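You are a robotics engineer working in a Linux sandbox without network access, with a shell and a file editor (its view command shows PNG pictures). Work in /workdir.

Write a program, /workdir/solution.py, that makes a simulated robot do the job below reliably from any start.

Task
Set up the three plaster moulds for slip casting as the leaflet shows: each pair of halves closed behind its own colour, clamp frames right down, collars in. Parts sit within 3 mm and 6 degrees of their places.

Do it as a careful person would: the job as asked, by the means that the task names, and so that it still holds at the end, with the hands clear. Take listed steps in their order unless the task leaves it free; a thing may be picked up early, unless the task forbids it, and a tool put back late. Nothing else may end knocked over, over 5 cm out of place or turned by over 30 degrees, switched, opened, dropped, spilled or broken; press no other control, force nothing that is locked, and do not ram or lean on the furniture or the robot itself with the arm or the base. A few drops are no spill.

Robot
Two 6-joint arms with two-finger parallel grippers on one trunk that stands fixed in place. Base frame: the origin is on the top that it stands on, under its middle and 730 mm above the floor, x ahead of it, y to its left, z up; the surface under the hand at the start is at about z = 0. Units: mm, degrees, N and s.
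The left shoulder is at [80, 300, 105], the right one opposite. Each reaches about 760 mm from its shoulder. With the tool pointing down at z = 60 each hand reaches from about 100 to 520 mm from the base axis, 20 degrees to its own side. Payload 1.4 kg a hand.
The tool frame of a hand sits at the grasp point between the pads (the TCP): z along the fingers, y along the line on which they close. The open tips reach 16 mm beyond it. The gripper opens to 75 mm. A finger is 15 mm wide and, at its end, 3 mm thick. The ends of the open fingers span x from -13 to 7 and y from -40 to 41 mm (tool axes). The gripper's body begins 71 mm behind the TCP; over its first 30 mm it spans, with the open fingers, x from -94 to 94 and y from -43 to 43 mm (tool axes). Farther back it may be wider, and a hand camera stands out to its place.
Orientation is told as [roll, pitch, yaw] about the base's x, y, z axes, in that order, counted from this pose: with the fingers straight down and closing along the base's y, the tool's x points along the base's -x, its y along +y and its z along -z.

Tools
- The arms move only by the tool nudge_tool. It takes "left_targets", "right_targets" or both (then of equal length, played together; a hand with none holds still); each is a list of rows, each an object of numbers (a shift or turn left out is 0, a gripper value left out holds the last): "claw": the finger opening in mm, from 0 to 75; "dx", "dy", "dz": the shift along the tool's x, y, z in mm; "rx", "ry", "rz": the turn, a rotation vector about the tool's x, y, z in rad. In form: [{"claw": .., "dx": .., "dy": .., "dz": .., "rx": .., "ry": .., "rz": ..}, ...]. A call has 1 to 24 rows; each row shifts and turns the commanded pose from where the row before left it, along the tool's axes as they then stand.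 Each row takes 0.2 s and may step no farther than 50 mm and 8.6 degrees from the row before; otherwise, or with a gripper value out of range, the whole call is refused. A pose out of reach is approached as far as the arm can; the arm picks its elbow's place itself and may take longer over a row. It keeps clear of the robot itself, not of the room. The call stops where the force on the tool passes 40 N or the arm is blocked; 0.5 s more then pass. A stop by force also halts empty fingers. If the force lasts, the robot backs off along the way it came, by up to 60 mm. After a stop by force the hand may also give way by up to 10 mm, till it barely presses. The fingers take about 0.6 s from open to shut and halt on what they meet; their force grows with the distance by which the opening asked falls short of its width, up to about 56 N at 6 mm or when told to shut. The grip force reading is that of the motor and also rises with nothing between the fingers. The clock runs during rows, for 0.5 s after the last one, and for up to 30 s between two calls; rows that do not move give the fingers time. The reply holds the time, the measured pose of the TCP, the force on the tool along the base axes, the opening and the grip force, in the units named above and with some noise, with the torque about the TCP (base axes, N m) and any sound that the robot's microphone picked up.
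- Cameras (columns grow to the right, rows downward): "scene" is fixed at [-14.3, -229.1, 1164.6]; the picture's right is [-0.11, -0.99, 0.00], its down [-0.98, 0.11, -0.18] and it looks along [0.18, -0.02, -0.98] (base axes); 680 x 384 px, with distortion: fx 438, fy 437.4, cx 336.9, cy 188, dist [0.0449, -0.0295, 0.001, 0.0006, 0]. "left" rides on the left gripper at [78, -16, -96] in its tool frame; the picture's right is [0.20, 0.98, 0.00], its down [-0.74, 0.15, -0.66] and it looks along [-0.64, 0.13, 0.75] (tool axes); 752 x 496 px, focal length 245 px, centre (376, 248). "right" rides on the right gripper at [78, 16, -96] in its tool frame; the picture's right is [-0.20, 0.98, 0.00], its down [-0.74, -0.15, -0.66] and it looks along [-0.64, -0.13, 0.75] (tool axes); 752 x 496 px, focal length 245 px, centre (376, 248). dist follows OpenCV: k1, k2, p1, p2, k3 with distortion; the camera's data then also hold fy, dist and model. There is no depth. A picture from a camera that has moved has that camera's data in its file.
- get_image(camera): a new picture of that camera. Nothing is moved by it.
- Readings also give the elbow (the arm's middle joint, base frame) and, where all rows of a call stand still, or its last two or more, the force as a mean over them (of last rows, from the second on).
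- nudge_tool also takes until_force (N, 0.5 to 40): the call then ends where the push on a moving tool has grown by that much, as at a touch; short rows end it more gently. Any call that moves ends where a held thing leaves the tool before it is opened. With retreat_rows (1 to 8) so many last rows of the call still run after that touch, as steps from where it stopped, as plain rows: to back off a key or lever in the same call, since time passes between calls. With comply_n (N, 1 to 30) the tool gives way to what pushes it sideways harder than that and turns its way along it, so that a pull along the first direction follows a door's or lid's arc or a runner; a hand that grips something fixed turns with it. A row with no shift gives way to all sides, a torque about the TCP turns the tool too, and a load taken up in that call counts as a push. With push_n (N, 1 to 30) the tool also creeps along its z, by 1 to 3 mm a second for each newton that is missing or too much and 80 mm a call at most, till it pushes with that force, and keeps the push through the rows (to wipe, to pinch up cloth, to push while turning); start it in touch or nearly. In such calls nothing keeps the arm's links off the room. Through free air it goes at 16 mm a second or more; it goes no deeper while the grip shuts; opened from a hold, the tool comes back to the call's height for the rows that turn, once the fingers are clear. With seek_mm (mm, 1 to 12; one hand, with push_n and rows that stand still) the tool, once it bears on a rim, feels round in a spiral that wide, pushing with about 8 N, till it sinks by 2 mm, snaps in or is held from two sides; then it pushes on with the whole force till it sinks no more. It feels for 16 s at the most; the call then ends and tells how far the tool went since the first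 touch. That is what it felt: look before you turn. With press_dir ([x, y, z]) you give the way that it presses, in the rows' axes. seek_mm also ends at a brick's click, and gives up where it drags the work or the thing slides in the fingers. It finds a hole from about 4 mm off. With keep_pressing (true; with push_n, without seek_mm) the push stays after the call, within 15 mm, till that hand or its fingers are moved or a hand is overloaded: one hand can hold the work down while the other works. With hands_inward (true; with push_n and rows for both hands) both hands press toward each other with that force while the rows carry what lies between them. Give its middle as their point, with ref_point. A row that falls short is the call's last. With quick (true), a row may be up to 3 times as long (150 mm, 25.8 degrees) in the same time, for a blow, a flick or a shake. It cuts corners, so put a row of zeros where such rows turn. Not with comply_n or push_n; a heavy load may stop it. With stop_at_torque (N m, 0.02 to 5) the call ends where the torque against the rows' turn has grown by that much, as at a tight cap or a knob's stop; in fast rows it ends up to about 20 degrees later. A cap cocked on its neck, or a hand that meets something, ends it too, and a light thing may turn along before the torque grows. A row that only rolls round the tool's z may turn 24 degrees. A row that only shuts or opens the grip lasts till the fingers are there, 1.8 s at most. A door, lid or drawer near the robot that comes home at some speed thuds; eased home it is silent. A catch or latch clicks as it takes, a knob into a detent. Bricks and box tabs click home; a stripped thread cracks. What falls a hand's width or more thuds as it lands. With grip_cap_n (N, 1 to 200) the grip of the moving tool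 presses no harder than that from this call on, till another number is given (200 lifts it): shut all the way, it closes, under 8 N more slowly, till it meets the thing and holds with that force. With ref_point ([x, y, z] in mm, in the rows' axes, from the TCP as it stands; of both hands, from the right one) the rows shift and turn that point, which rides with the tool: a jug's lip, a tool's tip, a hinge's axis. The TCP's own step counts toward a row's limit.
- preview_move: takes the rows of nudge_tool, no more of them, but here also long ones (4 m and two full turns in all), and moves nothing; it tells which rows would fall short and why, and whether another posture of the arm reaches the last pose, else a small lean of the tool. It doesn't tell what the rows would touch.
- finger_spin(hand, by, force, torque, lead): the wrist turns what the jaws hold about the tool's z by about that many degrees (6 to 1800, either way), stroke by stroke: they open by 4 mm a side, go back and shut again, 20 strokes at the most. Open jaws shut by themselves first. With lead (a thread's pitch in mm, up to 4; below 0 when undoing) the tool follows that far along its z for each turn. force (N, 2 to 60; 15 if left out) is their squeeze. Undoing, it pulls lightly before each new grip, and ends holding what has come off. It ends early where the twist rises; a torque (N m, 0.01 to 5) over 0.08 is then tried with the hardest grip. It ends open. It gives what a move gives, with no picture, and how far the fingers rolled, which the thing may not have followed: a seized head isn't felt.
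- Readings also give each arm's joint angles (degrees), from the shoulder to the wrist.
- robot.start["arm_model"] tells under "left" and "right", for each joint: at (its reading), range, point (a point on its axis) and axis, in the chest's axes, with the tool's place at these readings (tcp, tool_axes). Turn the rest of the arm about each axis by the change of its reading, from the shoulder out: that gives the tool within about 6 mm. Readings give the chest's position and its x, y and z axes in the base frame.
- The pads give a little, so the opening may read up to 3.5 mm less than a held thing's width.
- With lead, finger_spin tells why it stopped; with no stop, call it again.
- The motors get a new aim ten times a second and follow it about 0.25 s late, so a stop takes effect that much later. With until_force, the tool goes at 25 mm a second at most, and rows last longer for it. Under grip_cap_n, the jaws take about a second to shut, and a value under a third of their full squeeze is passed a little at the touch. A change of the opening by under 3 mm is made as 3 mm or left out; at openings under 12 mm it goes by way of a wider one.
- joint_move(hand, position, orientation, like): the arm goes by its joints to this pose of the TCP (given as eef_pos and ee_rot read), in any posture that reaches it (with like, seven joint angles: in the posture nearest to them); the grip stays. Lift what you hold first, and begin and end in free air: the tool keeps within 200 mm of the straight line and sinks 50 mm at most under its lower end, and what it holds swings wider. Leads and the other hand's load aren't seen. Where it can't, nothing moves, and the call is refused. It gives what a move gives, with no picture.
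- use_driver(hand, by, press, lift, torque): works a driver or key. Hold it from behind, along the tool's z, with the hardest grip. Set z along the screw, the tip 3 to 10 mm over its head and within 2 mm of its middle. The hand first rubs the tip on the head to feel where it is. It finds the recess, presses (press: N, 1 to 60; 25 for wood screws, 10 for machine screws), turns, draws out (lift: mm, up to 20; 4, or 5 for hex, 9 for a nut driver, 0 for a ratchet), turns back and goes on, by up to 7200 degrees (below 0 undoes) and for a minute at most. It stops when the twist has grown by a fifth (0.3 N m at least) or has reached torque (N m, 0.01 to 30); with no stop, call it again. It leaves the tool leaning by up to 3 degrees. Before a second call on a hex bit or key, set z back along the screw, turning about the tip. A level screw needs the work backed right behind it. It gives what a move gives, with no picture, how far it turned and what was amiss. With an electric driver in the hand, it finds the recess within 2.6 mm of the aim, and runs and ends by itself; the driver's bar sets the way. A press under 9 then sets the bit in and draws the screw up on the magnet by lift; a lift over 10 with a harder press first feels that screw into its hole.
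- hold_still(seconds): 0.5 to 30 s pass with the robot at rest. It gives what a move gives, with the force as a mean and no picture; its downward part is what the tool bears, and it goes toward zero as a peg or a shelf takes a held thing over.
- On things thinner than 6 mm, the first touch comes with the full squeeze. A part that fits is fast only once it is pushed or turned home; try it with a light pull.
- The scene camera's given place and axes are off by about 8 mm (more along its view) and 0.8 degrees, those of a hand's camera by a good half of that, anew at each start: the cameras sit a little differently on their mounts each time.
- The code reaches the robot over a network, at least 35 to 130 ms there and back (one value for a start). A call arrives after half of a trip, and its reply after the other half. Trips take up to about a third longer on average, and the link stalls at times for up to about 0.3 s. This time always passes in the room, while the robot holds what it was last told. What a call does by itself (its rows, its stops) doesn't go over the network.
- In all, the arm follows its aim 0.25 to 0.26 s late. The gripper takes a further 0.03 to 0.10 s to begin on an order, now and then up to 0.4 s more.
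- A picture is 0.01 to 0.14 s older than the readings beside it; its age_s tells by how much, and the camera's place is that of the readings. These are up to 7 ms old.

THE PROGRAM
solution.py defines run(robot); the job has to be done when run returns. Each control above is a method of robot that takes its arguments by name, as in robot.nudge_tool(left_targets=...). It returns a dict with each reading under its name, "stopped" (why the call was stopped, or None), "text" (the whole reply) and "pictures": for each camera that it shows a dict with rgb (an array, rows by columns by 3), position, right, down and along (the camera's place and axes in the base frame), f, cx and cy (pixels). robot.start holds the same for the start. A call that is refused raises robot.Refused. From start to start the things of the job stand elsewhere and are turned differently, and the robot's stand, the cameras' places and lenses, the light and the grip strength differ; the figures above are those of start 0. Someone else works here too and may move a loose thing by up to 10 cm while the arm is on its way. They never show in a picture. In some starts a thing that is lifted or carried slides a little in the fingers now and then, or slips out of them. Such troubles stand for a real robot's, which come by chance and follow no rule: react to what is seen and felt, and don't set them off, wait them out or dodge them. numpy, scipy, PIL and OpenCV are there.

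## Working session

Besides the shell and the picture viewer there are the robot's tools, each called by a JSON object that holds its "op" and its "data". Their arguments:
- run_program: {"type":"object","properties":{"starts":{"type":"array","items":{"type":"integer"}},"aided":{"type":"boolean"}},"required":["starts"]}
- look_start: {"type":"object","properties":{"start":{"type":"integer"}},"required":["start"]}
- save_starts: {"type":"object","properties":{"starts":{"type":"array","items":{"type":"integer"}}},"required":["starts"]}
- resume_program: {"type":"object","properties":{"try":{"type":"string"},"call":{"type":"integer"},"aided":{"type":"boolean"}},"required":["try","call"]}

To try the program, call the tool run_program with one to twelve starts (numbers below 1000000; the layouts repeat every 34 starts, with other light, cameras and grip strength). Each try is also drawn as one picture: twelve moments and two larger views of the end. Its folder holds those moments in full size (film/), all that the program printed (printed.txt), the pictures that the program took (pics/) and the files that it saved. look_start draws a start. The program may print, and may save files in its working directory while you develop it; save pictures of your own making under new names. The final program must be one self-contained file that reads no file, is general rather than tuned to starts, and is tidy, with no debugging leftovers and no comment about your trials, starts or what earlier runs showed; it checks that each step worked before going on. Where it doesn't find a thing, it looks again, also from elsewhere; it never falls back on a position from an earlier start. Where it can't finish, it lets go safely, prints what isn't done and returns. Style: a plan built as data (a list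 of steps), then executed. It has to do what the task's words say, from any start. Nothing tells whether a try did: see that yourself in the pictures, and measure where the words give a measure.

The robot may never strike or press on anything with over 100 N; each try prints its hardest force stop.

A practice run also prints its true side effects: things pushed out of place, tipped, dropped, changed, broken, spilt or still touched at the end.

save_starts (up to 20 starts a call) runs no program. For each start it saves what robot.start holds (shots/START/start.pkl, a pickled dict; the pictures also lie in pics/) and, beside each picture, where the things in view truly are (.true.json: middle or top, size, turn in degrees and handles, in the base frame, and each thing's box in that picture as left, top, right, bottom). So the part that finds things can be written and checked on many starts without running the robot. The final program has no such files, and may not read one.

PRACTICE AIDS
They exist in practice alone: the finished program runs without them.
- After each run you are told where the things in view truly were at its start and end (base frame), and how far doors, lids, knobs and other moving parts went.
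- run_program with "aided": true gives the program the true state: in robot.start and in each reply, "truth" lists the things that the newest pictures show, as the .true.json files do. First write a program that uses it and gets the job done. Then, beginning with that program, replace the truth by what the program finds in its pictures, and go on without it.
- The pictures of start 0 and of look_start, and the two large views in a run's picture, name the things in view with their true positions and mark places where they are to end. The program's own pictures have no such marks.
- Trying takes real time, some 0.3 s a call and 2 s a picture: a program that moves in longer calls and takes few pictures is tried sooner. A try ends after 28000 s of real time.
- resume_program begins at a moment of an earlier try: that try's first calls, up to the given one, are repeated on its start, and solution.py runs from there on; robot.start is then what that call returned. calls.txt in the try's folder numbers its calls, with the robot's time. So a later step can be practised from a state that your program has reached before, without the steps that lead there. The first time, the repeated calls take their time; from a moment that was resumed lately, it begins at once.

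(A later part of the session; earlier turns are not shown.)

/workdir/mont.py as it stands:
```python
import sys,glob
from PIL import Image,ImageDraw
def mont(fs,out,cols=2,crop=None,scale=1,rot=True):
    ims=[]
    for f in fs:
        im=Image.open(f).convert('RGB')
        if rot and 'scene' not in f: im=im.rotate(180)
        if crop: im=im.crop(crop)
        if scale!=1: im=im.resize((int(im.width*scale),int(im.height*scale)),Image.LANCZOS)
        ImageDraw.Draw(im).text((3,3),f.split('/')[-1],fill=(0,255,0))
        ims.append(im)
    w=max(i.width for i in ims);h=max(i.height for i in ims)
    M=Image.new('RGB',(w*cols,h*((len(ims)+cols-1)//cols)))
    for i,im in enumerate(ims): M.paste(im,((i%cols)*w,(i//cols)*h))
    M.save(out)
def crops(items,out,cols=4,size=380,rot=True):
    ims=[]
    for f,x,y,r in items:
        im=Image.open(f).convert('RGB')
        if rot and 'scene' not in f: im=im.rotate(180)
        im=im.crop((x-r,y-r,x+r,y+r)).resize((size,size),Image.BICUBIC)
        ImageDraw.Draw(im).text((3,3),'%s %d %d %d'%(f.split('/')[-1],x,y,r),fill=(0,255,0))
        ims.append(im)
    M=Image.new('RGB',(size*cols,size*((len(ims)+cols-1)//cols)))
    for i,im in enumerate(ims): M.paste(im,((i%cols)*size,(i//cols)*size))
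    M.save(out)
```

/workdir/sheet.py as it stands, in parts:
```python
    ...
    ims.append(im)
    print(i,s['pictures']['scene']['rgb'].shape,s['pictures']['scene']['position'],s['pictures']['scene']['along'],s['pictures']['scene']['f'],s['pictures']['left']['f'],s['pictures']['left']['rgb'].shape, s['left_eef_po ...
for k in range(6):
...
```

{"op": "run_program", "data": {"starts": [32]}}

```text
start 32: the program ran to its end; ended at 58 s after 42 calls; force stops 0; side effects: none; picture: runs/006_start32/film.png
truly, at the start (base frame, mm): casting bed middle [280.0, 24.0, 18.0], turned 40.0 degrees; mould foot middle [255.0, 235.0, 21.0], turned -90.0 degrees; short mould half middle [355.0, 234.0, 32.0], turned 90.0 degrees; short mould half middle [231.0, -425.0, 28.0], turned 124.0 degrees; clamp frame middle [255.0, -330.0, 17.0], turned -90.0 degrees; pouring collar middle [455.0, 200.0, 22.0], turned -90.0 degrees; mould foot middle [224.0, -196.0, 21.0], turned -154.0 degrees; tall mould half middle [355.0, -226.0, 44.0], turned 90.0 degrees; tall mould half middle [352.0, 391.0, 44.0], turned -117.0 degrees; clamp frame middle [455.0, -240.0, 17.0], turned -90.0 degrees; pouring collar middle [455.0, 275.0, 22.0], turned -90.0 degrees; mould foot middle [244.0, 384.0, 21.0], turned -120.0 degrees; medium mould half middle [396.0, -453.0, 29.0], turned 176.0 degrees; medium mould half middle [355.0, 293.0, 38.0], turned -90.0 degrees; clamp frame middle [455.0, -335.0, 17.0], turned -90.0 degrees; pouring collar middle [455.0, 350.0, 22.0], turned -90.0 degrees
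truly, at the end (base frame, mm): casting bed middle [280.0, 24.0, 18.0], turned 40.0 degrees; mould foot middle [255.0, 235.0, 21.0], turned -90.0 degrees; short mould half middle [355.0, 234.0, 32.0], turned 90.0 degrees; short mould half middle [231.0, -425.0, 28.0], turned 124.0 degrees; clamp frame middle [255.0, -330.0, 17.0], turned -90.0 degrees; pouring collar middle [455.0, 200.0, 22.0], turned -90.0 degrees; mould foot middle [224.0, -196.0, 21.0], turned -154.0 degrees; tall mould half middle [355.0, -226.0, 44.0], turned 90.0 degrees; tall mould half middle [352.0, 391.0, 44.0], turned -117.0 degrees; clamp frame middle [455.0, -240.0, 17.0], turned -90.0 degrees; mould foot middle [244.0, 384.0, 21.0], turned -120.0 degrees; medium mould half middle [396.0, -453.0, 29.0], turned 176.0 degrees; medium mould half middle [355.0, 293.0, 38.0], turned -90.0 degrees; clamp frame middle [455.0, -335.0, 17.0], turned -90.0 degrees; pouring collar middle [455.0, 350.0, 22.0], turned -90.0 degrees; mould parts board middle [355.0, 0.0, 5.0], turned -90.0 degrees
.7, 0.1, 2.5] 75.1 None 20.0
right [ 255. -165.   65.] [0, -35, 45] -> [249.1, -171.2, 61.9] [-0.2, -34.0, 46.8] [30.4, -30.6, 0.0, 144.8, 32.8, 81.1, -13.7] [0.7, 0.9, 0.0] 75.1 None 21.2
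right [ 260. -160.  130.] [0, -35, 45] -> [262.9, -159.8, 129.3] [-1.4, -37.3, 48.2] [31.0, -30.4, 0.0, 130.8, 43.2, 81.0, -13.8] [-0.3, -0.9, -1.1] 75.1 None 22.4
right [290. -30. 130.] [0, -20, 90] -> [283.8, -31.8, 130.2] [-1.6, -21.0, 91.2] [48.7, 8.4, 0.0, 94.1, 60.6, 77.2, -40.3] [-0.1, -2.3, -1.4] 75.1 None 24.3
right [280.  50.  80.] [0, -20, 90] -> [262.6, 41.9, 80.1] [0.6, -19.6, 93.6] [58.0, 21.3, 0.0, 88.8, 54.0, 78.3, -34.1] [-1.9, -2.4, -1.1] 75.1 None 25.5
right [ 300. -100.  200.] [0, -20, 0] -> [295.0, -95.3, 190.2] [-0.3, -19.6, 5.0] [42.8, 3.7, 0.0, 85.2, 75.6, 102.1, 36.2] [-0.6, 0.2, -0.7] 75.1 None 28.6
left [460. 275. 130.] [0, -42, 0] -> [453.0, 276.3, 122.2] [-0.1, -38.7, -0.5] [4.0, 1.6, 0.0, 109.3, 30.4, 92.1, 2.7] [2.7, 0.0, 0.7] 75.1 None 30.4
left [500. 275.  60.] [0, -42, 0] -> [496.8, 274.9, 63.0] [-0.2, -41.2, -0.2] [3.9, 12.4, 0.0, 112.3, 14.1, 92.3, 2.8] [0.4, -0.9, 1.9] 75.1 None 31.6
left [460. 275. 150.] [0, -42, 0] -> [466.1, 273.6, 147.7] [-0.4, -43.3, -0.3] [4.4, 0.6, 0.0, 106.9, 29.3, 92.4, 3.0] [-1.0, 0.9, -1.9] 75.1 None 33.0
left [355. 330. 150.] [0, -30, 90] -> [353.9, 326.7, 148.8] [-0.2, -30.0, 87.8] [3.6, 4.7, 0.0, 94.3, 81.6, 120.0, 91.5] [-2.0, 0.2, -2.0] 75.1 None 36.0
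left [355. 200. 150.] [0, -30, -90] -> [357.5, 204.0, 148.9] [0.2, -29.3, -87.7] [10.2, 4.2, 0.0, 94.9, 73.8, 61.6, -75.6] [-2.0, 1.0, -0.4] 75.1 None 41.3
right [330. -80. 150.] [0, 0, 0] -> [326.1, -79.1, 147.1] [-0.5, -2.3, 1.9] [36.4, 23.7, 0.0, 70.4, 84.3, 91.7, 34.4] [-2.6, -1.2, -2.7] 75.1 None 42.6
left [330. 100. 230.] [0, -40, -90] -> [334.5, 100.5, 224.2] [1.4, -38.9, -91.9] [25.4, 4.2, 0.0, 80.5, 76.1, 55.5, -60.0] [-0.6, 1.5, -1.9] 75.1 None 44.0
right [330. -80. 150.] [0, 0, 90] -> [323.4, -82.2, 145.4] [0.2, 1.1, 90.2] [45.1, 23.6, 0.0, 71.5, 85.8, 90.6, -45.1] [1.8, 2.7, 1.9] 75.1 None 47.2
right [330. -80. 150.] [0, 0, 90] -> [324.6, -82.1, 145.5] [0.2, 1.0, 91.7] [45.1, 23.6, 0.0, 71.5, 85.8, 90.6, -46.6] [1.7, 0.5, 0.1] 0.0 None 48.5
right [330. -80. 150.] [0, 0, -90] -> [322.8, -82.5, 145.1] [-0.3, -0.8, -82.7] [33.2, 11.2, 0.0, 87.6, 81.9, 90.6, 115.9] [1.8, 1.2, 1.1] 40.0 None 54.0
right [330. -80. 150.] [0, 0, 45] -> [323.9, -84.6, 152.0] [-0.6, -0.9, 48.0] [40.4, 25.3, 0.0, 67.2, 86.5, 90.4, -7.6] [-1.7, -2.0, -0.4] 56.0 None 58.2
```

```bash
cd /workdir; python3 -c "
from mont import *
fs=sorted(glob.glob('runs/006_start32/pics/*t.png'))[2:]
print(fs)
mont(fs[:8],'v/a.png',2,(0,150,752,496))
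mont(fs[8:],'v/b.png',3,(100,0,652,496))
"
```

```text
['runs/006_start32/pics/003_right.png', 'runs/006_start32/pics/008_right.png', 'runs/006_start32/pics/013_right.png', 'runs/006_start32/pics/018_right.png', 'runs/006_start32/pics/023_right.png', 'runs/006_start32/pics/028_left.png', 'runs/006_start32/pics/031_left.png', 'runs/006_start32/pics/034_left.png', 'runs/006_start32/pics/037_left.png', 'runs/006_start32/pics/040_left.png', 'runs/006_start32/pics/042_left.png', 'runs/006_start32/pics/043_right.png', 'runs/006_start32/pics/046_left.png', 'runs/006_start32/pics/047_right.png', 'runs/006_start32/pics/049_left.png', 'runs/006_start32/pics/050_right.png']
```

View /workdir/v/a.png

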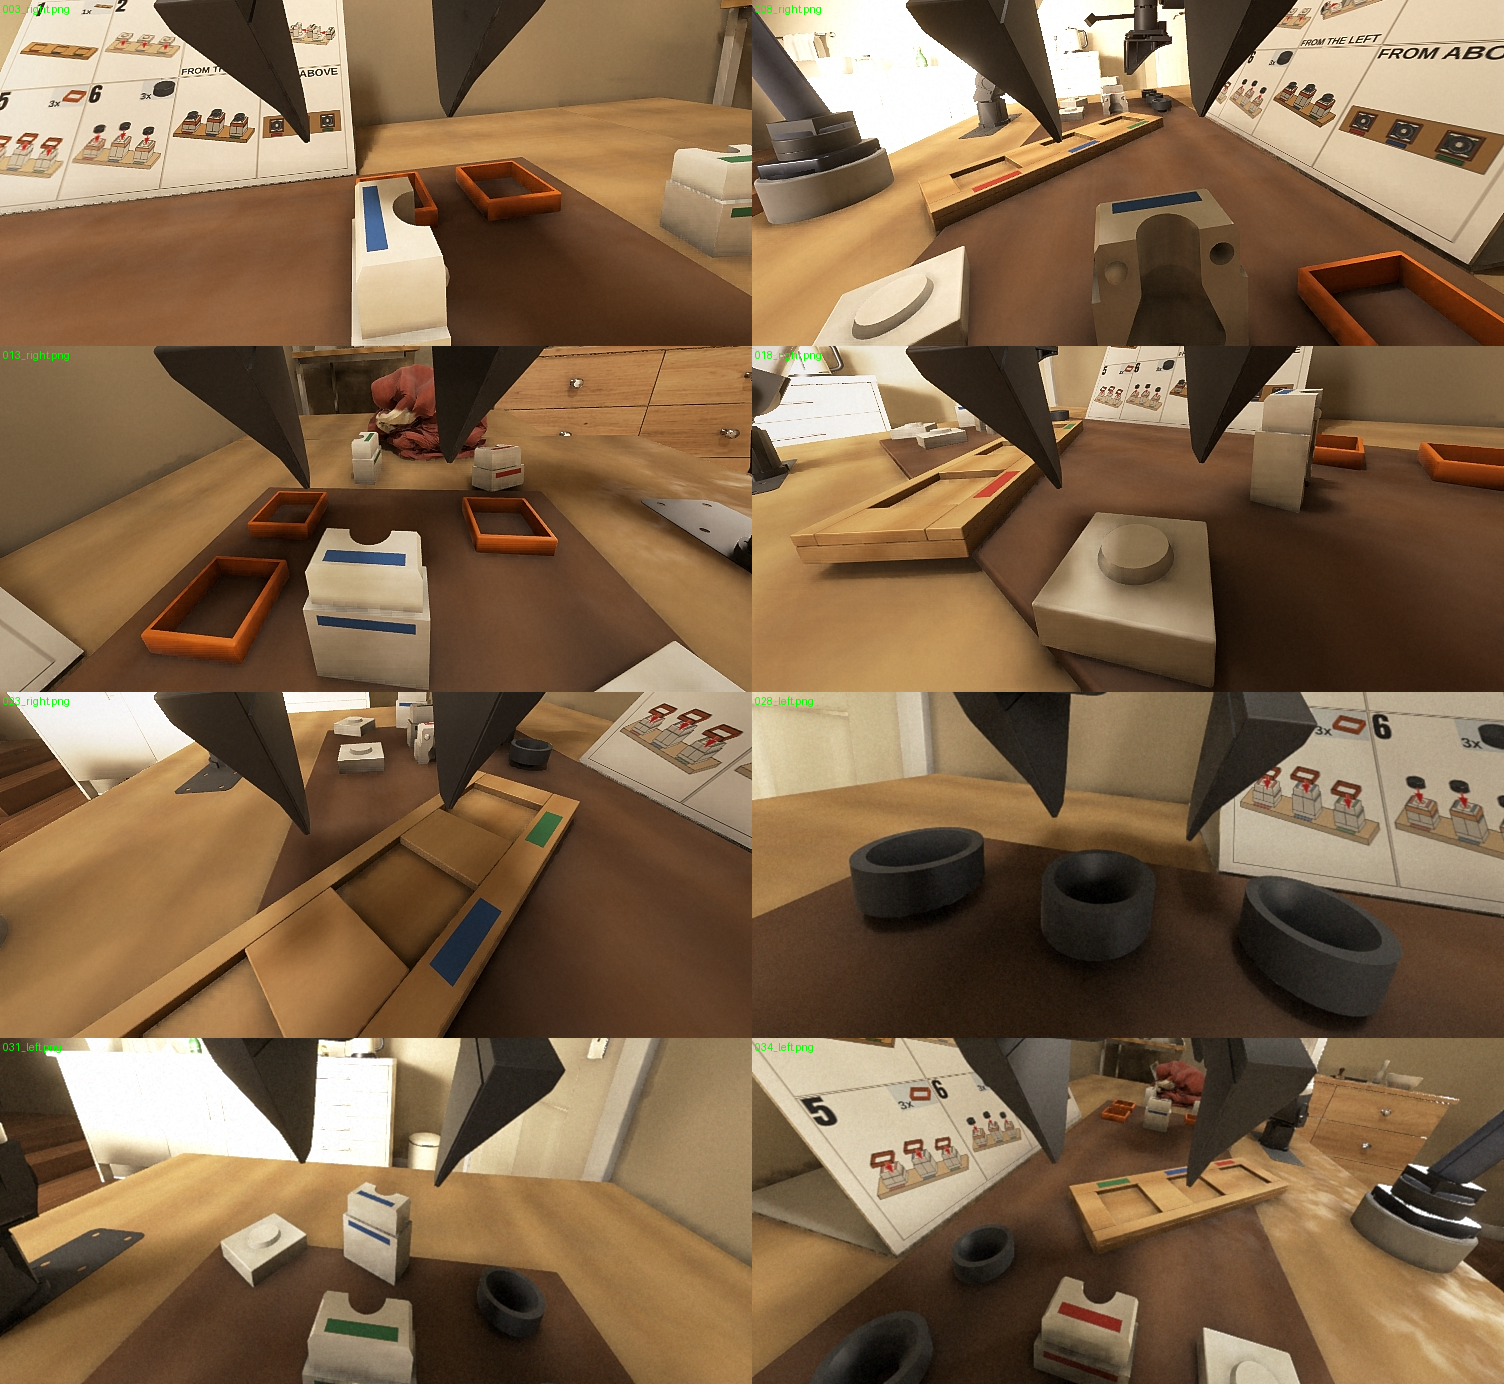

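View /workdir/v/b.png

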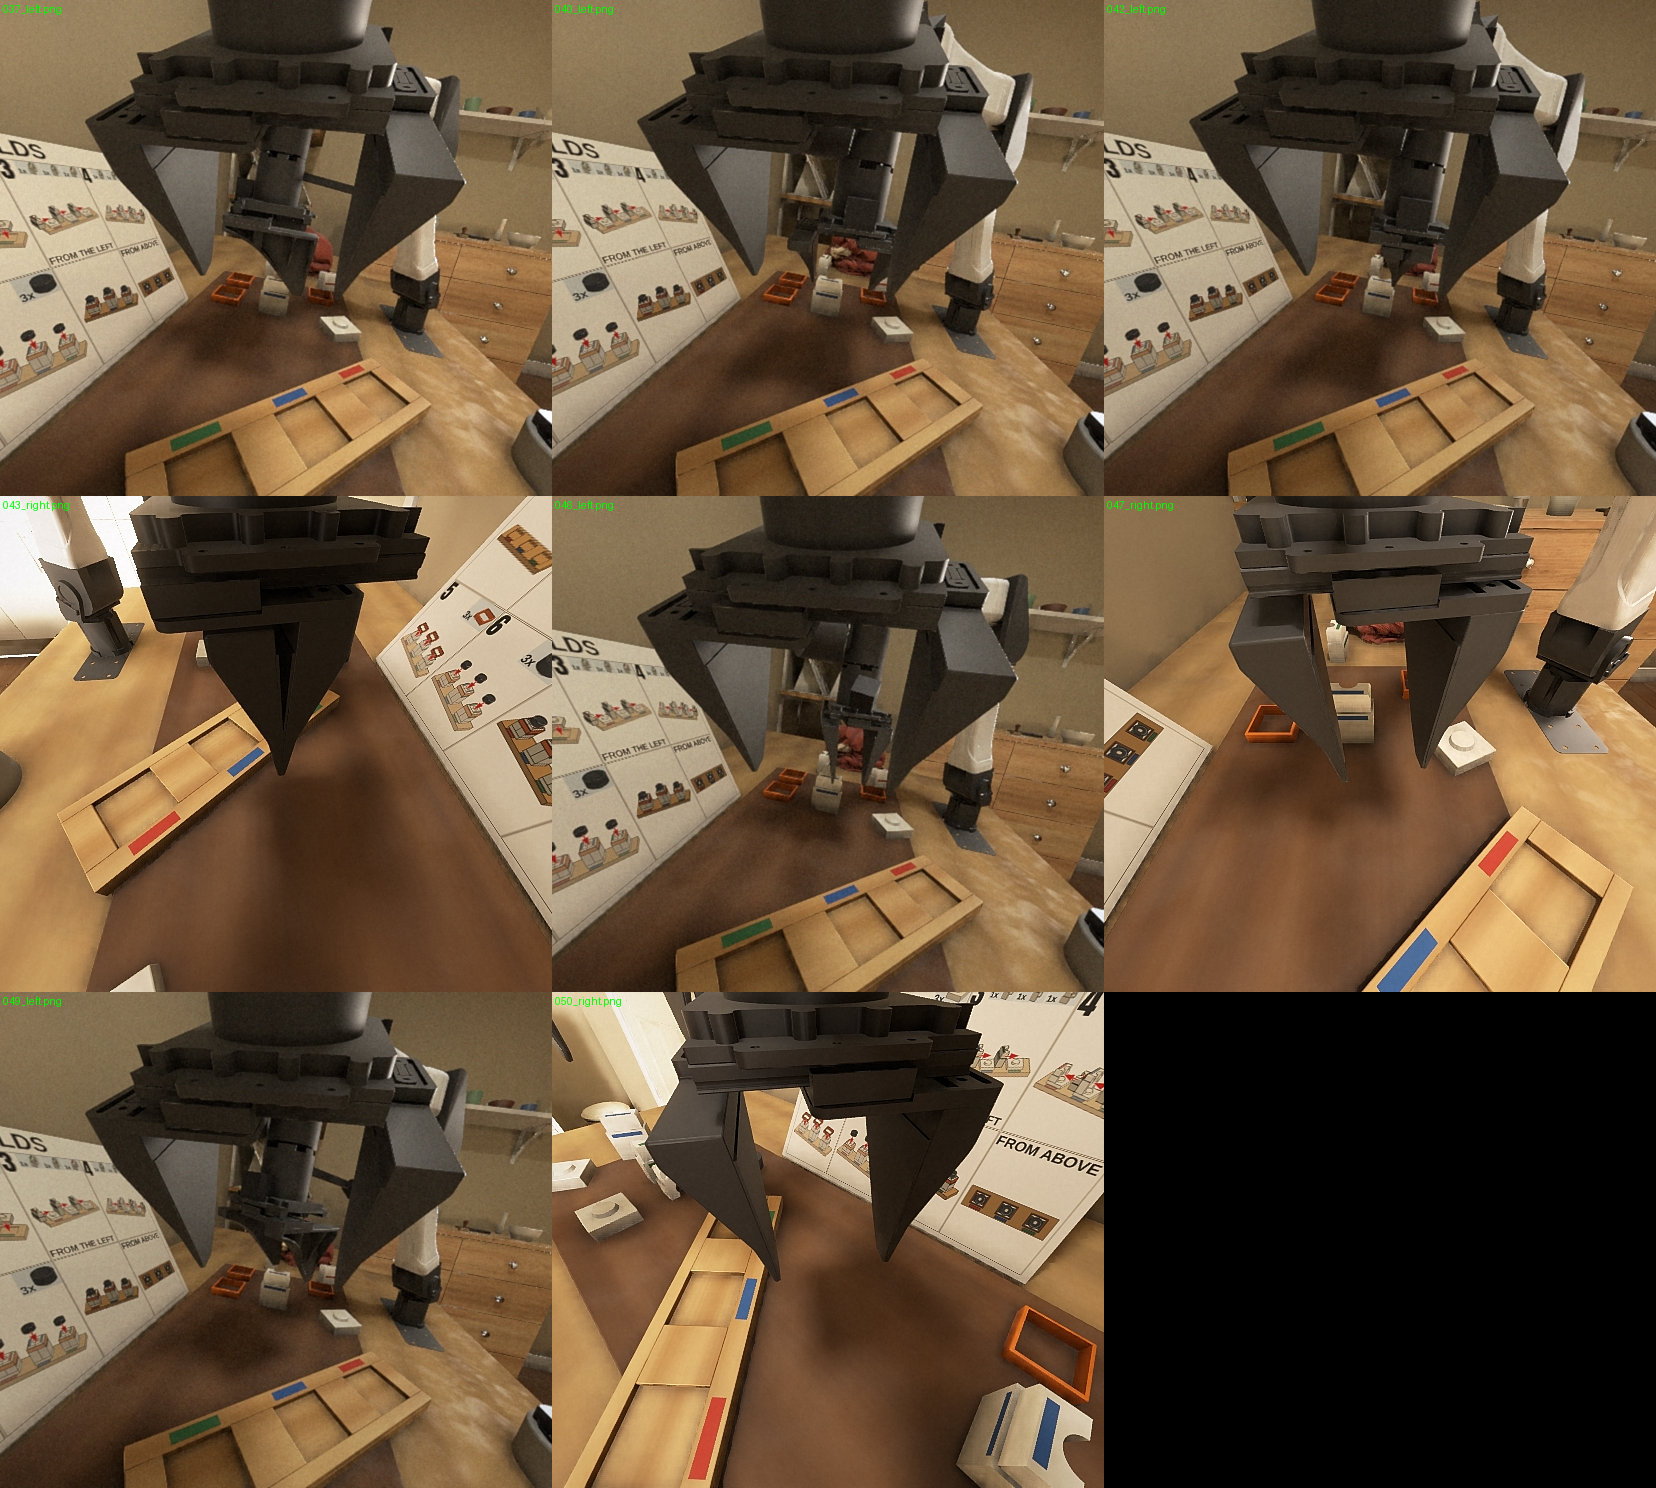

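```bash
cd /workdir && python3 -c "
from mont import *
P='runs/006_start32/pics/%03d_right.png';L='runs/006_start32/pics/%03d_left.png'
crops([(P%3,400,410,86),(P%8,418,410,86),(P%13,368,410,86),(P%18,375,400,96),(P%18,532,255,70),(L%28,345,365,70)],'v/a.png',3,500)
"
```

```text
(no output)
```

View /workdir/v/a.png

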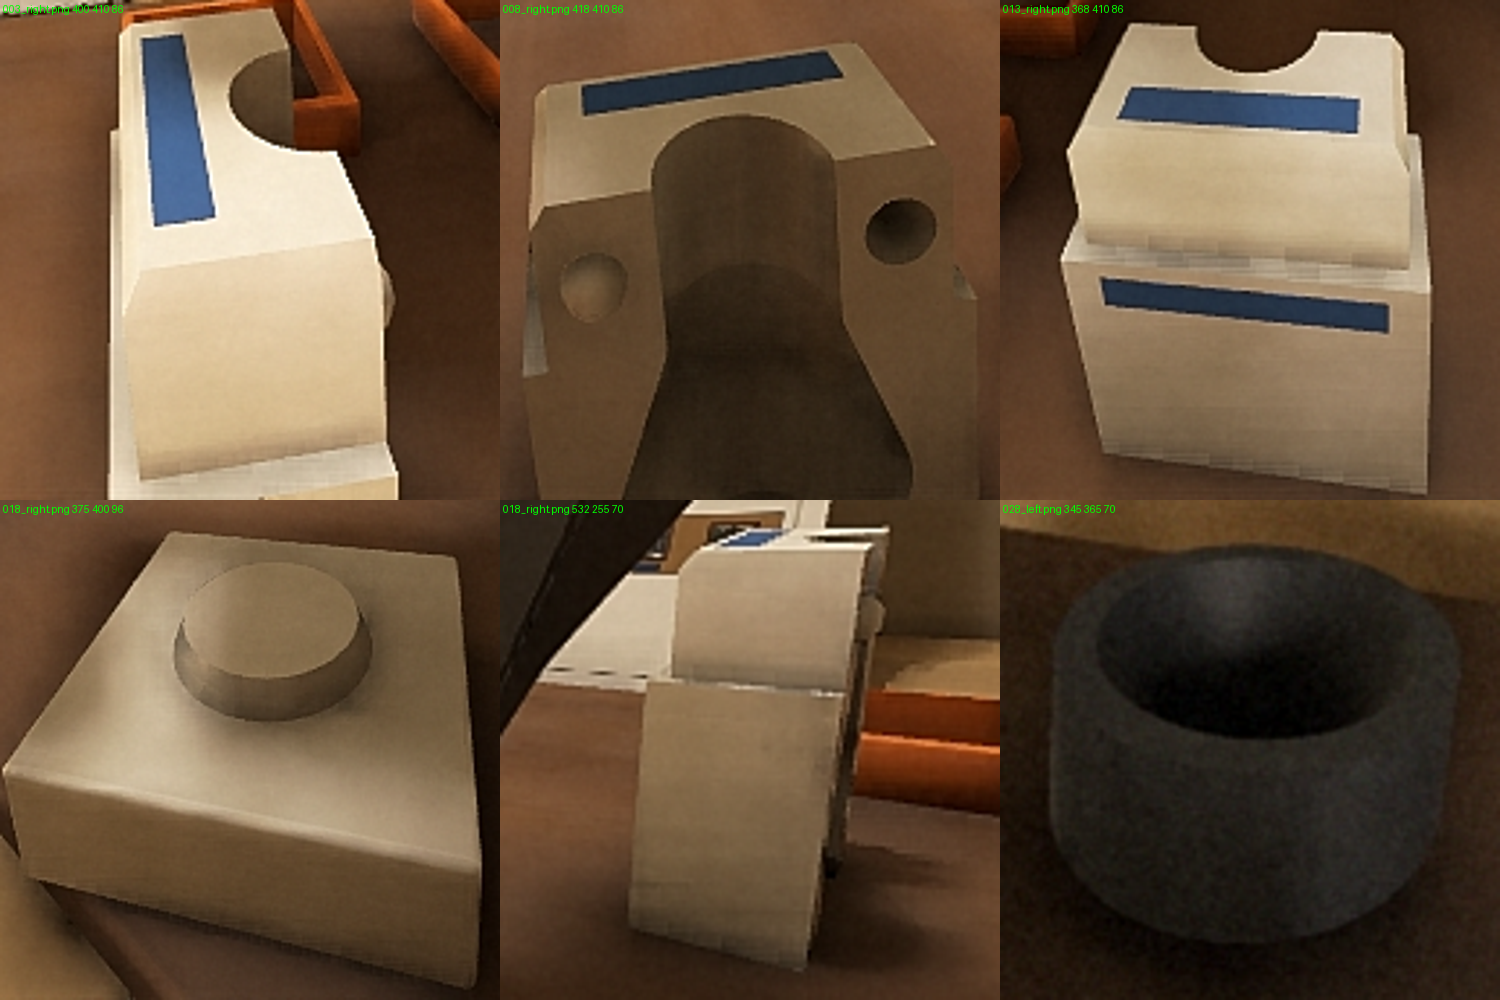

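```bash
mkdir -p /workdir/src && cd /workdir && cat > src/a_math.py <<'E'
"""Sets up three plaster moulds on the casting bed, in the leaflet's order.

The hand cameras find every part by fitting its known shape to the edges in their
pictures. The same fits tell where the hands truly are, so each grasp and each
placement is steered by sight and checked by sight afterwards.
Units are mm and radians; a pose is a 4 x 4 matrix.
"""
import itertools
import math
from dataclasses import dataclass, field

import cv2
import numpy as np
from scipy.spatial import ConvexHull
from scipy.spatial.transform import Rotation

DEG = math.pi / 180
X, Y, Z = np.eye(3)
TOOL_DOWN = np.diag([-1.0, 1.0, -1.0])
HANDS = ("left", "right")


# ---------------------------------------------------------------- poses

def norm(v):
    return float(np.linalg.norm(v))


def unit(v):
    v = np.asarray(v, float)
    return v / np.maximum(np.linalg.norm(v, axis=-1, keepdims=True), 1e-12)


def skew(v):
    return np.array([[0, -v[2], v[1]], [v[2], 0, -v[0]], [-v[1], v[0], 0.0]])


def rot(vector):
    return cv2.Rodrigues(np.asarray(vector, float))[0]


def rotvec(matrix):
    v = np.array([matrix[2, 1] - matrix[1, 2], matrix[0, 2] - matrix[2, 0], matrix[1, 0] - matrix[0, 1]]) / 2
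    sine, cosine = math.sqrt(v @ v), (matrix[0, 0] + matrix[1, 1] + matrix[2, 2] - 1) / 2
    if cosine < -0.99:
        return Rotation.from_matrix(matrix[:3, :3]).as_rotvec()
    return v * (math.atan2(sine, cosine) / sine) if sine > 1e-12 else v


def pose(place=(0, 0, 0), turn=None):
    matrix = np.eye(4)
    matrix[:3, 3] = place
    if turn is not None:
        matrix[:3, :3] = turn
    return matrix


def inv(matrix):
    return pose(-matrix[:3, :3].T @ matrix[:3, 3], matrix[:3, :3].T)


def apply(matrix, points):
    return np.asarray(points, float) @ matrix[:3, :3].T + matrix[:3, 3]


def shifted(matrix, by):
    return pose(matrix[:3, 3] + by, matrix[:3, :3])


def stepped(matrix, step):
    """The pose shifted by step[:3] and turned about its own origin by step[3:], in the outer axes."""
    return pose(matrix[:3, 3] + step[:3], rot(step[3:]) @ matrix[:3, :3])


def offset(start, end):
    """The step that leads from one pose to another."""
    return np.r_[end[:3, 3] - start[:3, 3], rotvec(end[:3, :3] @ start[:3, :3].T)]


def lever(arm):
    """Maps a step about one point to the same step about the point that lies `arm` from it."""
    matrix = np.eye(6)
    matrix[:3, 3:] = -skew(arm)
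    return matrix


def angle(a, b):
    return math.acos(max(-1.0, min(1.0, float(unit(a) @ unit(b)))))


def aligning(a, b):
    """The least turn that takes direction a to direction b."""
    return rot(unit(np.cross(a, b)) * angle(a, b))
E
cat > src/b_shapes.py <<'E'


# ---------------------------------------------------------------- shapes

def box(x, y, z):
    return np.array(list(itertools.product(x, y, z)), float)


def drum(levels, sides=12):
    """Corners of a round body, given as (radius, height) pairs."""
    turns = np.arange(sides) * 2 * math.pi / sides
    return np.array([(r * math.cos(t), r * math.sin(t), z) for r, z in levels for t in turns])


def hull(corners):
    """The planes (outward normal, offset) of a convex body."""
    return np.unique(np.round(ConvexHull(corners).equations, 4) + 0.0, axis=0)


class Shape:
    """A rigid thing: convex solids that hide and collide, and points along the edges that show."""

    def __init__(self, spacing=2.5):
        self.spacing = spacing
        self.corners, self.planes, self.rows, self.patches, self.barrels = [], [], [], [], []

    def solid(self, corners):
        self.corners.append(np.asarray(corners, float))
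        self.planes.append(hull(corners))

    def line(self, a, b, face, other, weight=1.0):
        """An edge between two faces with the given outward normals."""
        a, b = np.asarray(a, float), np.asarray(b, float)
        count = max(2, round(norm(b - a) / self.spacing))
        for t in (np.arange(count) + 0.8) / (count + 0.6):
            self.rows.append(np.r_[a + t * (b - a), unit(b - a), unit(face), unit(other), weight])

    def loop(self, corners, face, others=None, weight=1.0):
        for i, a in enumerate(corners):
            self.line(a, corners[(i + 1) % len(corners)], face, face if others is None else others[i], weight)

    def square(self, x, y, z, face, outward=1, weight=1.0):
        """A level rectangle whose edges lead on to upright faces."""
        corners = [(x[0], y[0], z), (x[1], y[0], z), (x[1], y[1], z), (x[0], y[1], z)]
        self.loop(corners, face, [outward * n for n in (-Y, X, Y, -X)], weight)

    def arc(self, radius, z, face, wall, span=(0, 2 * math.pi), weight=1.0):
        """A level arc; its wall's normal is given as (outward, upward)."""
        count = max(4, round(radius * (span[1] - span[0]) / self.spacing))
        for t in span[0] + (np.arange(count) + 0.5) / count * (span[1] - span[0]):
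            out = np.array([math.cos(t), math.sin(t), 0])
            self.rows.append(np.r_[radius * out + z * Z, np.cross(Z, out), face,
                                   unit(wall[0] * out + wall[1] * Z), weight])

    def patch(self, colour, centre, u, v, outlined=False):
        """A rectangle of one colour that faces along u x v."""
        centre, u, v = (np.asarray(a, float) for a in (centre, u, v))
        face = unit(np.cross(u, v))
        for a, b in itertools.product(*(np.linspace(-0.6, 0.6, 1 + int(norm(w) / 3.5)) if norm(w) >= 3.5 else [0]
                                        for w in (u, v))):
            self.patches.append((colour, centre + a * u + b * v, face, outlined))
        if outlined:
            self.loop([centre - u - v, centre + u - v, centre + u + v, centre - u + v], face, weight=1.5)

    def finish(self):
        rows = np.array(self.rows).reshape(-1, 13)
        self.points, self.tangents, self.faces, self.others = (rows[:, i:i + 3] for i in (0, 3, 6, 9))
        self.weights = rows[:, 12]
        self.outline = np.vstack(self.corners)
        self.centre = (self.outline.min(0) + self.outline.max(0)) / 2
        self.radius = float(np.linalg.norm(self.outline - self.centre, axis=1).max())
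        return self


def half_shape(height, colour, P):
    """Origin under the middle of the parting face; x points out of that face."""
    s = Shape()
    step, neck, u, top = height - P['hs'], P['rn'], P['u'], P['top']
    bevel = height - P['ch']
    s.solid(box((-28, 0), (-28, 28), (0, step)))
    s.solid(np.vstack([box((-u, 0), (-u, u), (step, bevel)), box((-top, 0), (-top, top), (height,))]))
    for half, z, face in ((28, 0, -Z), (28, step, Z), (top, height, Z)):
        s.line((-half, -half, z), (-half, half, z), face, -X)
        for side in (-1, 1):
            s.line((-half, side * half, z), (0, side * half, z), face, side * Y)
            inner = {0: P['rb'], step: u, height: neck}[z]
            if z != step:
                s.line((0, side * inner, z), (0, side * half, z), face, X)
    s.line((-u, -u, bevel), (-u, u, bevel), Z, -X, weight=-1)
    for side in (-1, 1):
        s.line((-u, side * u, bevel), (0, side * u, bevel), Z, side * Y, weight=-1)
        for half, z in ((28, (0, step)), (u, (step, bevel))):
            s.line((-half, side * half, z[0]), (-half, side * half, z[1]), -X, side * Y)
            s.line((0, side * half, z[0]), (0, side * half, z[1]), X, side * Y)
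        s.line((0, side * neck, height - 16), (0, side * neck, height), X, -side * Y)
    s.arc(neck, height, Z, (-1, 0), (math.pi / 2, 3 * math.pi / 2))
    s.patch(colour, (P['sx'], 0, height), P['sw'] * X, P['sl'] * Y, True)
    s.patch(colour, (-28, 0, step - P['bz']), P['bw'] * Z, P['bl'] * Y, True)
    return s.finish()


def foot_shape(P):
    s = Shape()
    s.solid(box((-28, 28), (-28, 28), (0, P['fh'])))
    s.solid(drum([(P['r0'], P['fh']), (P['r1'], 23)]))
    s.square((-28, 28), (-28, 28), P['fh'], Z)
    s.square((-28, 28), (-28, 28), 0, -Z)
    for x, y in itertools.product((-1, 1), (-1, 1)):
        s.line((28 * x, 28 * y, 0), (28 * x, 28 * y, P['fh']), x * X, y * Y)
    s.arc(P['r1'], 23, Z, (5, 2))
    s.arc(P['r0'], P['fh'], Z, (5, 2))
    return s.finish()


def frame_shape(P):
    s = Shape()
    i = P['fi']
    for side in (-1, 1):
        s.solid(box((side * i, side * 29), (-29, 29), (0, 16)))
        s.solid(box((-29, 29), (side * i, side * 29), (0, 16)))
    for z, face in ((0, -Z), (16, Z)):
        s.square((-29, 29), (-29, 29), z, face)
        s.square((-i, i), (-i, i), z, face, -1)
    for x, y in itertools.product((-1, 1), (-1, 1)):
        s.line((29 * x, 29 * y, 0), (29 * x, 29 * y, 16), x * X, y * Y)
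    return s.finish()


def collar_shape(P):
    s = Shape()
    s.solid(drum([(21, P['cz']), (21, 26)], 20))
    s.arc(21, 26, Z, (1, 0))
    s.arc(P['ci'], 26, Z, (-1, 0.6))
    s.arc(21, P['cz'], -Z, (1, 0))
    s.barrels.append((21, P['cz'], 26))
    return s.finish()


def bed_shape(P):
    """Origin under the middle; x runs from the red pocket to the green one, the marks lie toward -y."""
    s = Shape(4.0)
    w, d, pitch, fl = P['pw'], P['pd'], P['pitch'], P['fl']
    s.solid(box((-160, 160), (-45, 45), (0, fl)))
    for side in (-1, 1):
        s.solid(box((-160, 160), (side * d, side * 45), (fl, 18)))
        s.solid(box((side * w, side * (pitch - w)), (-d, d), (fl, 18)))
        s.solid(box((side * (pitch + w), side * 160), (-d, d), (fl, 18)))
    s.square((-160, 160), (-45, 45), 18, Z)
    s.square((-160, 160), (-45, 45), 0, -Z)
    for x, colour in zip((-pitch, 0, pitch), ("red", "blue", "green")):
        s.square((x - w, x + w), (-d, d), 18, Z, -1)
        s.square((x - w, x + w), (-d, d), fl, Z, -1, weight=0.3)
        s.patch(colour, (x, P['my'], 18), P['ml'] * X, P['mw'] * Y, True)
    return s.finish()
E
cat > src/c_fit.py <<'E'


# ---------------------------------------------------------------- fitting shapes to pictures

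def blocked(planes, eye, points, margin=0.3):
    """Which of the points a convex body hides from the eye."""
    at_eye = planes[:, :3] @ eye + planes[:, 3] + margin
    at_point = points @ planes[:, :3].T + planes[:, 3] + margin
    with np.errstate(divide="ignore", invalid="ignore"):
        crossing = at_eye / (at_eye - at_point)
    enters = np.where(at_eye > 0, np.where(at_point > 0, 2.0, crossing), 0).max(1)
    leaves = np.where((at_eye <= 0) & (at_point > 0), crossing, 1).min(1)
    return enters < leaves


def visible_edges(shape, eye):
    """Points, tangents and weights of the edges that show from an eye given in the shape's axes."""
    view = unit(eye - shape.points)
    a, b = (view * shape.faces).sum(1), (view * shape.others).sum(1)
    front, back = np.maximum(a, b), np.minimum(a, b)
    rim = back < 0.0
    keep = (front > 0.12) & (rim | ((back > 0.15) & (shape.weights > 0)))
    points, tangents, weights = shape.points[keep], shape.tangents[keep], np.abs(shape.weights[keep])
    for radius, low, high in shape.barrels:
        reach = math.hypot(eye[0], eye[1])
        if reach > radius + 1:
            heights = np.linspace(low + 2, high - 2, 5)
            for turn in math.atan2(eye[1], eye[0]) + np.array([-1, 1]) * math.acos(radius / reach):
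                points = np.vstack([points, [(radius * math.cos(turn), radius * math.sin(turn), z) for z in heights]])
                tangents, weights = np.vstack([tangents, np.tile(Z, (5, 1))]), np.r_[weights, np.ones(5)]
    hidden = np.zeros(len(points), bool)
    for planes in shape.planes:
        hidden |= blocked(planes, eye, points)
    return points[~hidden], tangents[~hidden], weights[~hidden]


class Picture:
    def __init__(self, data):
        self.rgb = np.asarray(data["rgb"])
        self.smooth = cv2.GaussianBlur(self.rgb.astype(np.float32), (0, 0), 0.7)
        self.f, self.middle = data["f"], np.array([data["cx"], data["cy"]]) - 0.5
        self.size = np.array(self.rgb.shape[1::-1])
        u, _, vt = np.linalg.svd(np.column_stack([data["right"], data["down"], data["along"]]))
        self.camera = pose(data["position"], u @ vt)
        self.free = np.ones(self.rgb.shape[:2], bool)

    def pixels(self, points):
        """Where points, given in the camera's axes, show."""
        return self.f * points[:, :2] / np.maximum(points[:, 2:], 1.0) + self.middle

    def shows(self, pixels):
        inside = ((pixels > 3) & (pixels < self.size - 4)).all(1)
        cells = np.where(inside[:, None], pixels, 0).round().astype(int)
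        return inside & self.free[cells[:, 1], cells[:, 0]]

    def edges(self, shape, seen, hiders=()):
        """The model's edge points (own axes) with their pixels, image normals and weights."""
        points, tangents, weights = visible_edges(shape, inv(seen)[:3, 3])
        there = apply(seen, points)
        pixels = self.pixels(there)
        keep = self.shows(pixels) & (there[:, 2] > 20)
        for other, place in hiders:
            back = inv(place)
            for planes in other.planes:
                keep &= ~blocked(planes, back[:3, 3], apply(back, there), 0.5)
        along = self.pixels(apply(seen, points + tangents)) - pixels
        weights = weights * np.minimum(1, np.linalg.norm(along, axis=1) * shape.spacing / 3)
        normals = unit(along[:, ::-1] * (1, -1))
        return points[keep], pixels[keep], normals[keep], weights[keep]

    def search(self, pixels, normals, reach, count=3):
        """The strongest steps in colour across each edge point: offsets in pixels and strengths from 0 to 1."""
        steps = np.arange(-reach - 2, reach + 3)
        profile = 0
        for side in (-1.3, 0, 1.3):
            at = (pixels + side * normals[:, ::-1] * (1, -1))[:, None] + steps[:, None] * normals[:, None]
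            profile = profile + cv2.remap(self.smooth, at.astype(np.float32), None, cv2.INTER_CUBIC,
                                          borderMode=cv2.BORDER_REPLICATE) / 3
        slope = np.linalg.norm(profile[:, 2:] - profile[:, :-2], axis=2) / 2
        before, here, after = slope[:, :-2], slope[:, 1:-1], slope[:, 2:]
        least = 1.5 + 0.012 * profile[:, 2:-2].mean(2)
        peaks = np.where((here > before) & (here >= after) & (here > least), here, 0)
        where = steps[2:-2] + (before - after) / np.minimum(2 * (before - 2 * here + after), -1e-6)
        best = np.argsort(-peaks, axis=1)[:, :count]
        peaks, least, where = (np.take_along_axis(a, best, 1) for a in (peaks, least, where))
        strength = np.clip((peaks - least) / (3 * least), 0, 1) * np.sqrt(peaks / np.maximum(peaks[:, :1], 1e-6))
        return np.where(peaks > 0, where, 0), strength

    def slopes(self, points, seen, normals):
        """How far each point moves along its image normal for a step of the pose in the camera's axes."""
        there = apply(seen, points)
        scale = self.f / there[:, 2:]
        pull = np.column_stack([normals, -(normals * there[:, :2]).sum(1) / there[:, 2]]) * scale
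        return np.hstack([pull, np.cross(there - seen[:3, 3], pull)])


@dataclass
class Fit:
    seen: np.ndarray          # the thing's pose in the camera's axes
    info: np.ndarray          # how sharply the picture alone fixes that pose
    pull: np.ndarray          # the picture's pull away from it, where a prior held it back
    support: float            # the share of its visible edges that were found
    length: float             # the weight of its visible edges


def fit_shape(picture, shape, seen, prior=None, hiders=(), reaches=(6, 4, 2, 2), keep=None):
    """Moves a pose until the shape's edges lie on the picture's. The prior is (pose, information)."""
    anchor, stiffness = prior or (seen, np.diag([1 / 30 ** 2] * 3 + [1 / (20 * DEG) ** 2] * 3))
    for reach in reaches:
        points, pixels, normals, weights = picture.edges(shape, seen, hiders)
        if len(points) < 8:
            return Fit(seen, np.zeros((6, 6)), np.zeros(6), 0.0, 0.0)
        where, strength = picture.search(pixels, normals, reach)
        for width in (0.6 * reach, 0.4 * reach, 0.3 * reach):
            moved = ((picture.pixels(apply(seen, points)) - pixels) * normals).sum(1)
            gaps = where - moved[:, None]
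            belief = strength * np.exp(-0.5 * (gaps / width) ** 2)
            choice = belief.argmax(1)[:, None]
            gaps, belief = np.take_along_axis(gaps, choice, 1)[:, 0], np.take_along_axis(belief, choice, 1)[:, 0]
            slopes = picture.slopes(points, seen, normals)
            weighted = slopes.T * (belief * weights / max(1.0, 0.3 * reach) ** 2)
            info, pull = weighted @ slopes, weighted @ gaps
            step = np.linalg.solve(info + stiffness, pull + stiffness @ offset(seen, anchor))
            seen = stepped(seen, step)
    found = np.sqrt(strength) * np.exp(-0.5 * ((where - moved[:, None]) / 0.9) ** 2)
    if keep is not None: keep.update(points=points,pixels=pixels,normals=normals,gaps=gaps+moved,w=belief*weights)
    return Fit(seen, info, pull - info @ step, float(found.max(1) @ weights / weights.sum()), float(weights.sum()))
E
cat > dev.py <<'E'
import glob,json,os,pickle,time
from PIL import Image
for _f in sorted(glob.glob('/workdir/src/*.py')): exec(compile(open(_f).read(),_f,'exec'))
np.set_printoptions(precision=2,suppress=True,linewidth=170)
def loadpic(f):
    d=json.load(open(f[:-4]+'.json'));d['rgb']=np.array(Image.open(f).convert('RGB'));return d
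def overlay(pic,items,scale=4,r=None,size=None):
    """items: (shape,seen). returns upright crop"""
    px=np.vstack([pic.edges(s,T)[1] for s,T in items])
    if r=='full': x0,y0,x1,y1=0,0,pic.size[0],pic.size[1]
    else:
        c=(px.min(0)+px.max(0))/2 if len(px) else pic.size/2
        r=r or (int((px.max(0)-px.min(0)).max()/2+10) if len(px) else 100)
        x0,y0=(c-r).astype(int);x1,y1=x0+2*r,y0+2*r
        if size: scale=size/(2*r)
    im=np.array(Image.fromarray(pic.rgb).crop((x0,y0,x1,y1)).resize((round((x1-x0)*scale),round((y1-y0)*scale)),Image.BICUBIC))
    for p in px: cv2.circle(im,tuple(np.round(((p-(x0,y0)+0.5)*scale-0.5)*4).astype(int).tolist()),4 if scale>1.5 else 2,(0,255,255),-1,cv2.LINE_AA,2)
    return np.ascontiguousarray(im[::-1,::-1])
def sheet(ims,out,cols=4,labels=None):
    h=max(i.shape[0] for i in ims);w=max(i.shape[1] for i in ims)
    M=np.zeros((h*((len(ims)+cols-1)//cols),w*cols,3),np.uint8)
    for k,i in enumerate(ims):
        i=i.copy()
        if labels: cv2.putText(i,labels[k],(3,13),0,0.45,(0,255,0),1,cv2.LINE_AA)
        M[k//cols*h:k//cols*h+i.shape[0],k%cols*w:k%cols*w+i.shape[1]]=i
    Image.fromarray(M).save(out)
def truths(start):
    th={}
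    for c in ['scene','left','right']:
        for t in json.load(open(f'/workdir/shots/{start%34}/pics/000_{c}.true.json'))['things']: th[(t['name'],tuple(t['centre']))]=t
    return list(th.values())
E
cat > t_shape.py <<'E'
exec(open('dev.py').read())
P=dict(hs=22,rn=10,u=25,top=23,ch=4,rb=15,sx=-17.5,sw=3,sl=16,bz=6.5,bw=2.5,bl=21,fh=18,r0=15,r1=13,fi=25.5,cz=8,ci=17,pw=29,pd=29,pitch=100,fl=10,my=-37,ml=20,mw=6)
if os.path.exists('P.json'): P=json.load(open('P.json'))
def mk(name,P):
    if name=='casting bed': return bed_shape(P)
    if name=='mould foot': return foot_shape(P)
    if name=='clamp frame': return frame_shape(P)
    if name=='pouring collar': return collar_shape(P)
    if 'half' in name: return half_shape(*{'short':(46,'red'),'mediu':(58,'green'),'tall ':(70,'blue')}[name[:5]],P)
def tpose(t,s):
    c=s.centre.copy()
    if 'half' in t['name']: c[0]=-12.5
    if 'collar' in t['name']: c[2]=13
    R=rot(Z*(t['yaw']+(180 if 'half' in t['name'] else 0))*DEG)
    return pose(np.array(t['centre'])-R@c,R)
if __name__=='__main__':
    ims=[]
    for f,st in [('runs/005_start0/pics/028_right.png',0),('runs/005_start0/pics/039_right.png',0),('runs/006_start32/pics/013_right.png',32),('runs/006_start32/pics/034_left.png',32)]:
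        pic=Picture(loadpic(f));it=[]
        for t in truths(st):
            s=mk(t['name'],P)
            if s: it.append((s,inv(pic.camera)@tpose(t,s)))
        ims.append(overlay(pic,it,1,'full'))
    sheet(ims,'v/a.png',2)
E
python3 t_shape.py
```

```text
(no output)
```

View /workdir/v/a.png

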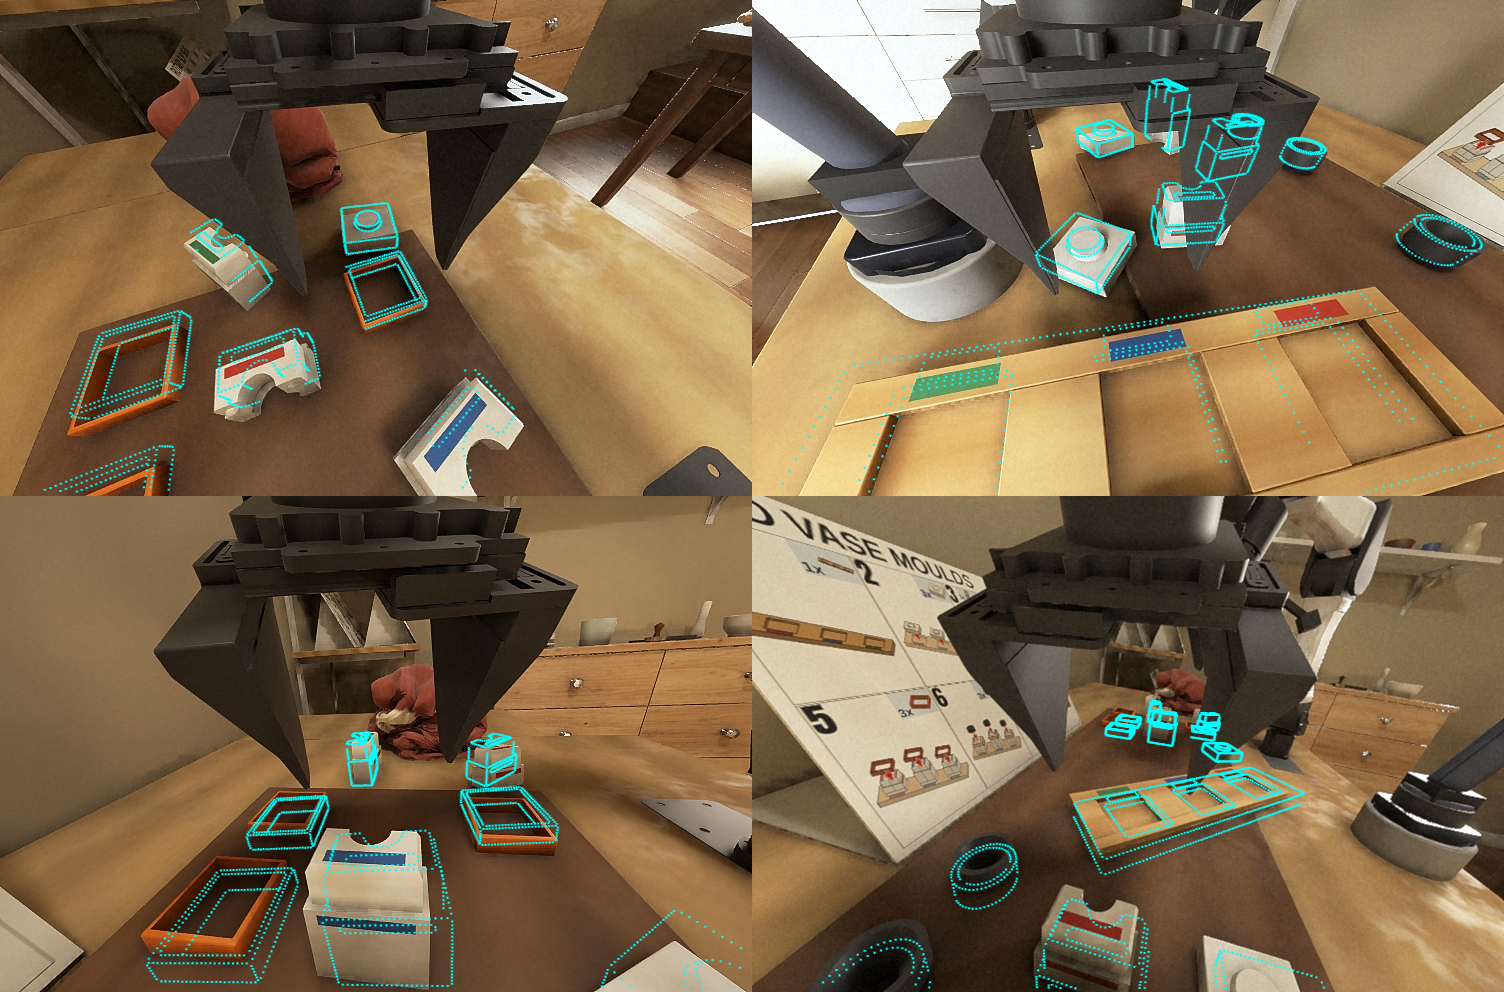

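```bash
cd /workdir && python3 - <<'E'
exec(open('dev.py').read())
# average gripper image over starts is blurred by mount error; use single bright ones with grid
def grid(f,x0,y0,x1,y1,s=3):
    im=Image.open(f).convert('RGB').rotate(180).crop((x0,y0,x1,y1)).resize(((x1-x0)*s,(y1-y0)*s),Image.BICUBIC)
    a=(255*(np.array(im)/255.)**0.55).astype(np.uint8)
    for x in range((x0//50+1)*50,x1,50):
        cv2.putText(a,str(x),((x-x0)*s-12,12),0,0.45,(255,0,0),1)
        for y in range((y0//50+1)*50,y1,50): cv2.drawMarker(a,((x-x0)*s+1,(y-y0)*s+1),(255,0,0),0,7)
    for y in range((y0//50+1)*50,y1,50): cv2.putText(a,str(y),(0,(y-y0)*s+4),0,0.45,(255,0,0),1)
    return a
sheet([grid('runs/004_start0/pics/009_right.png',130,0,590,310),grid('runs/006_start32/pics/031_left.png',130,0,590,310)],'v/a.png',1)
E
```

```text
(no output)
```

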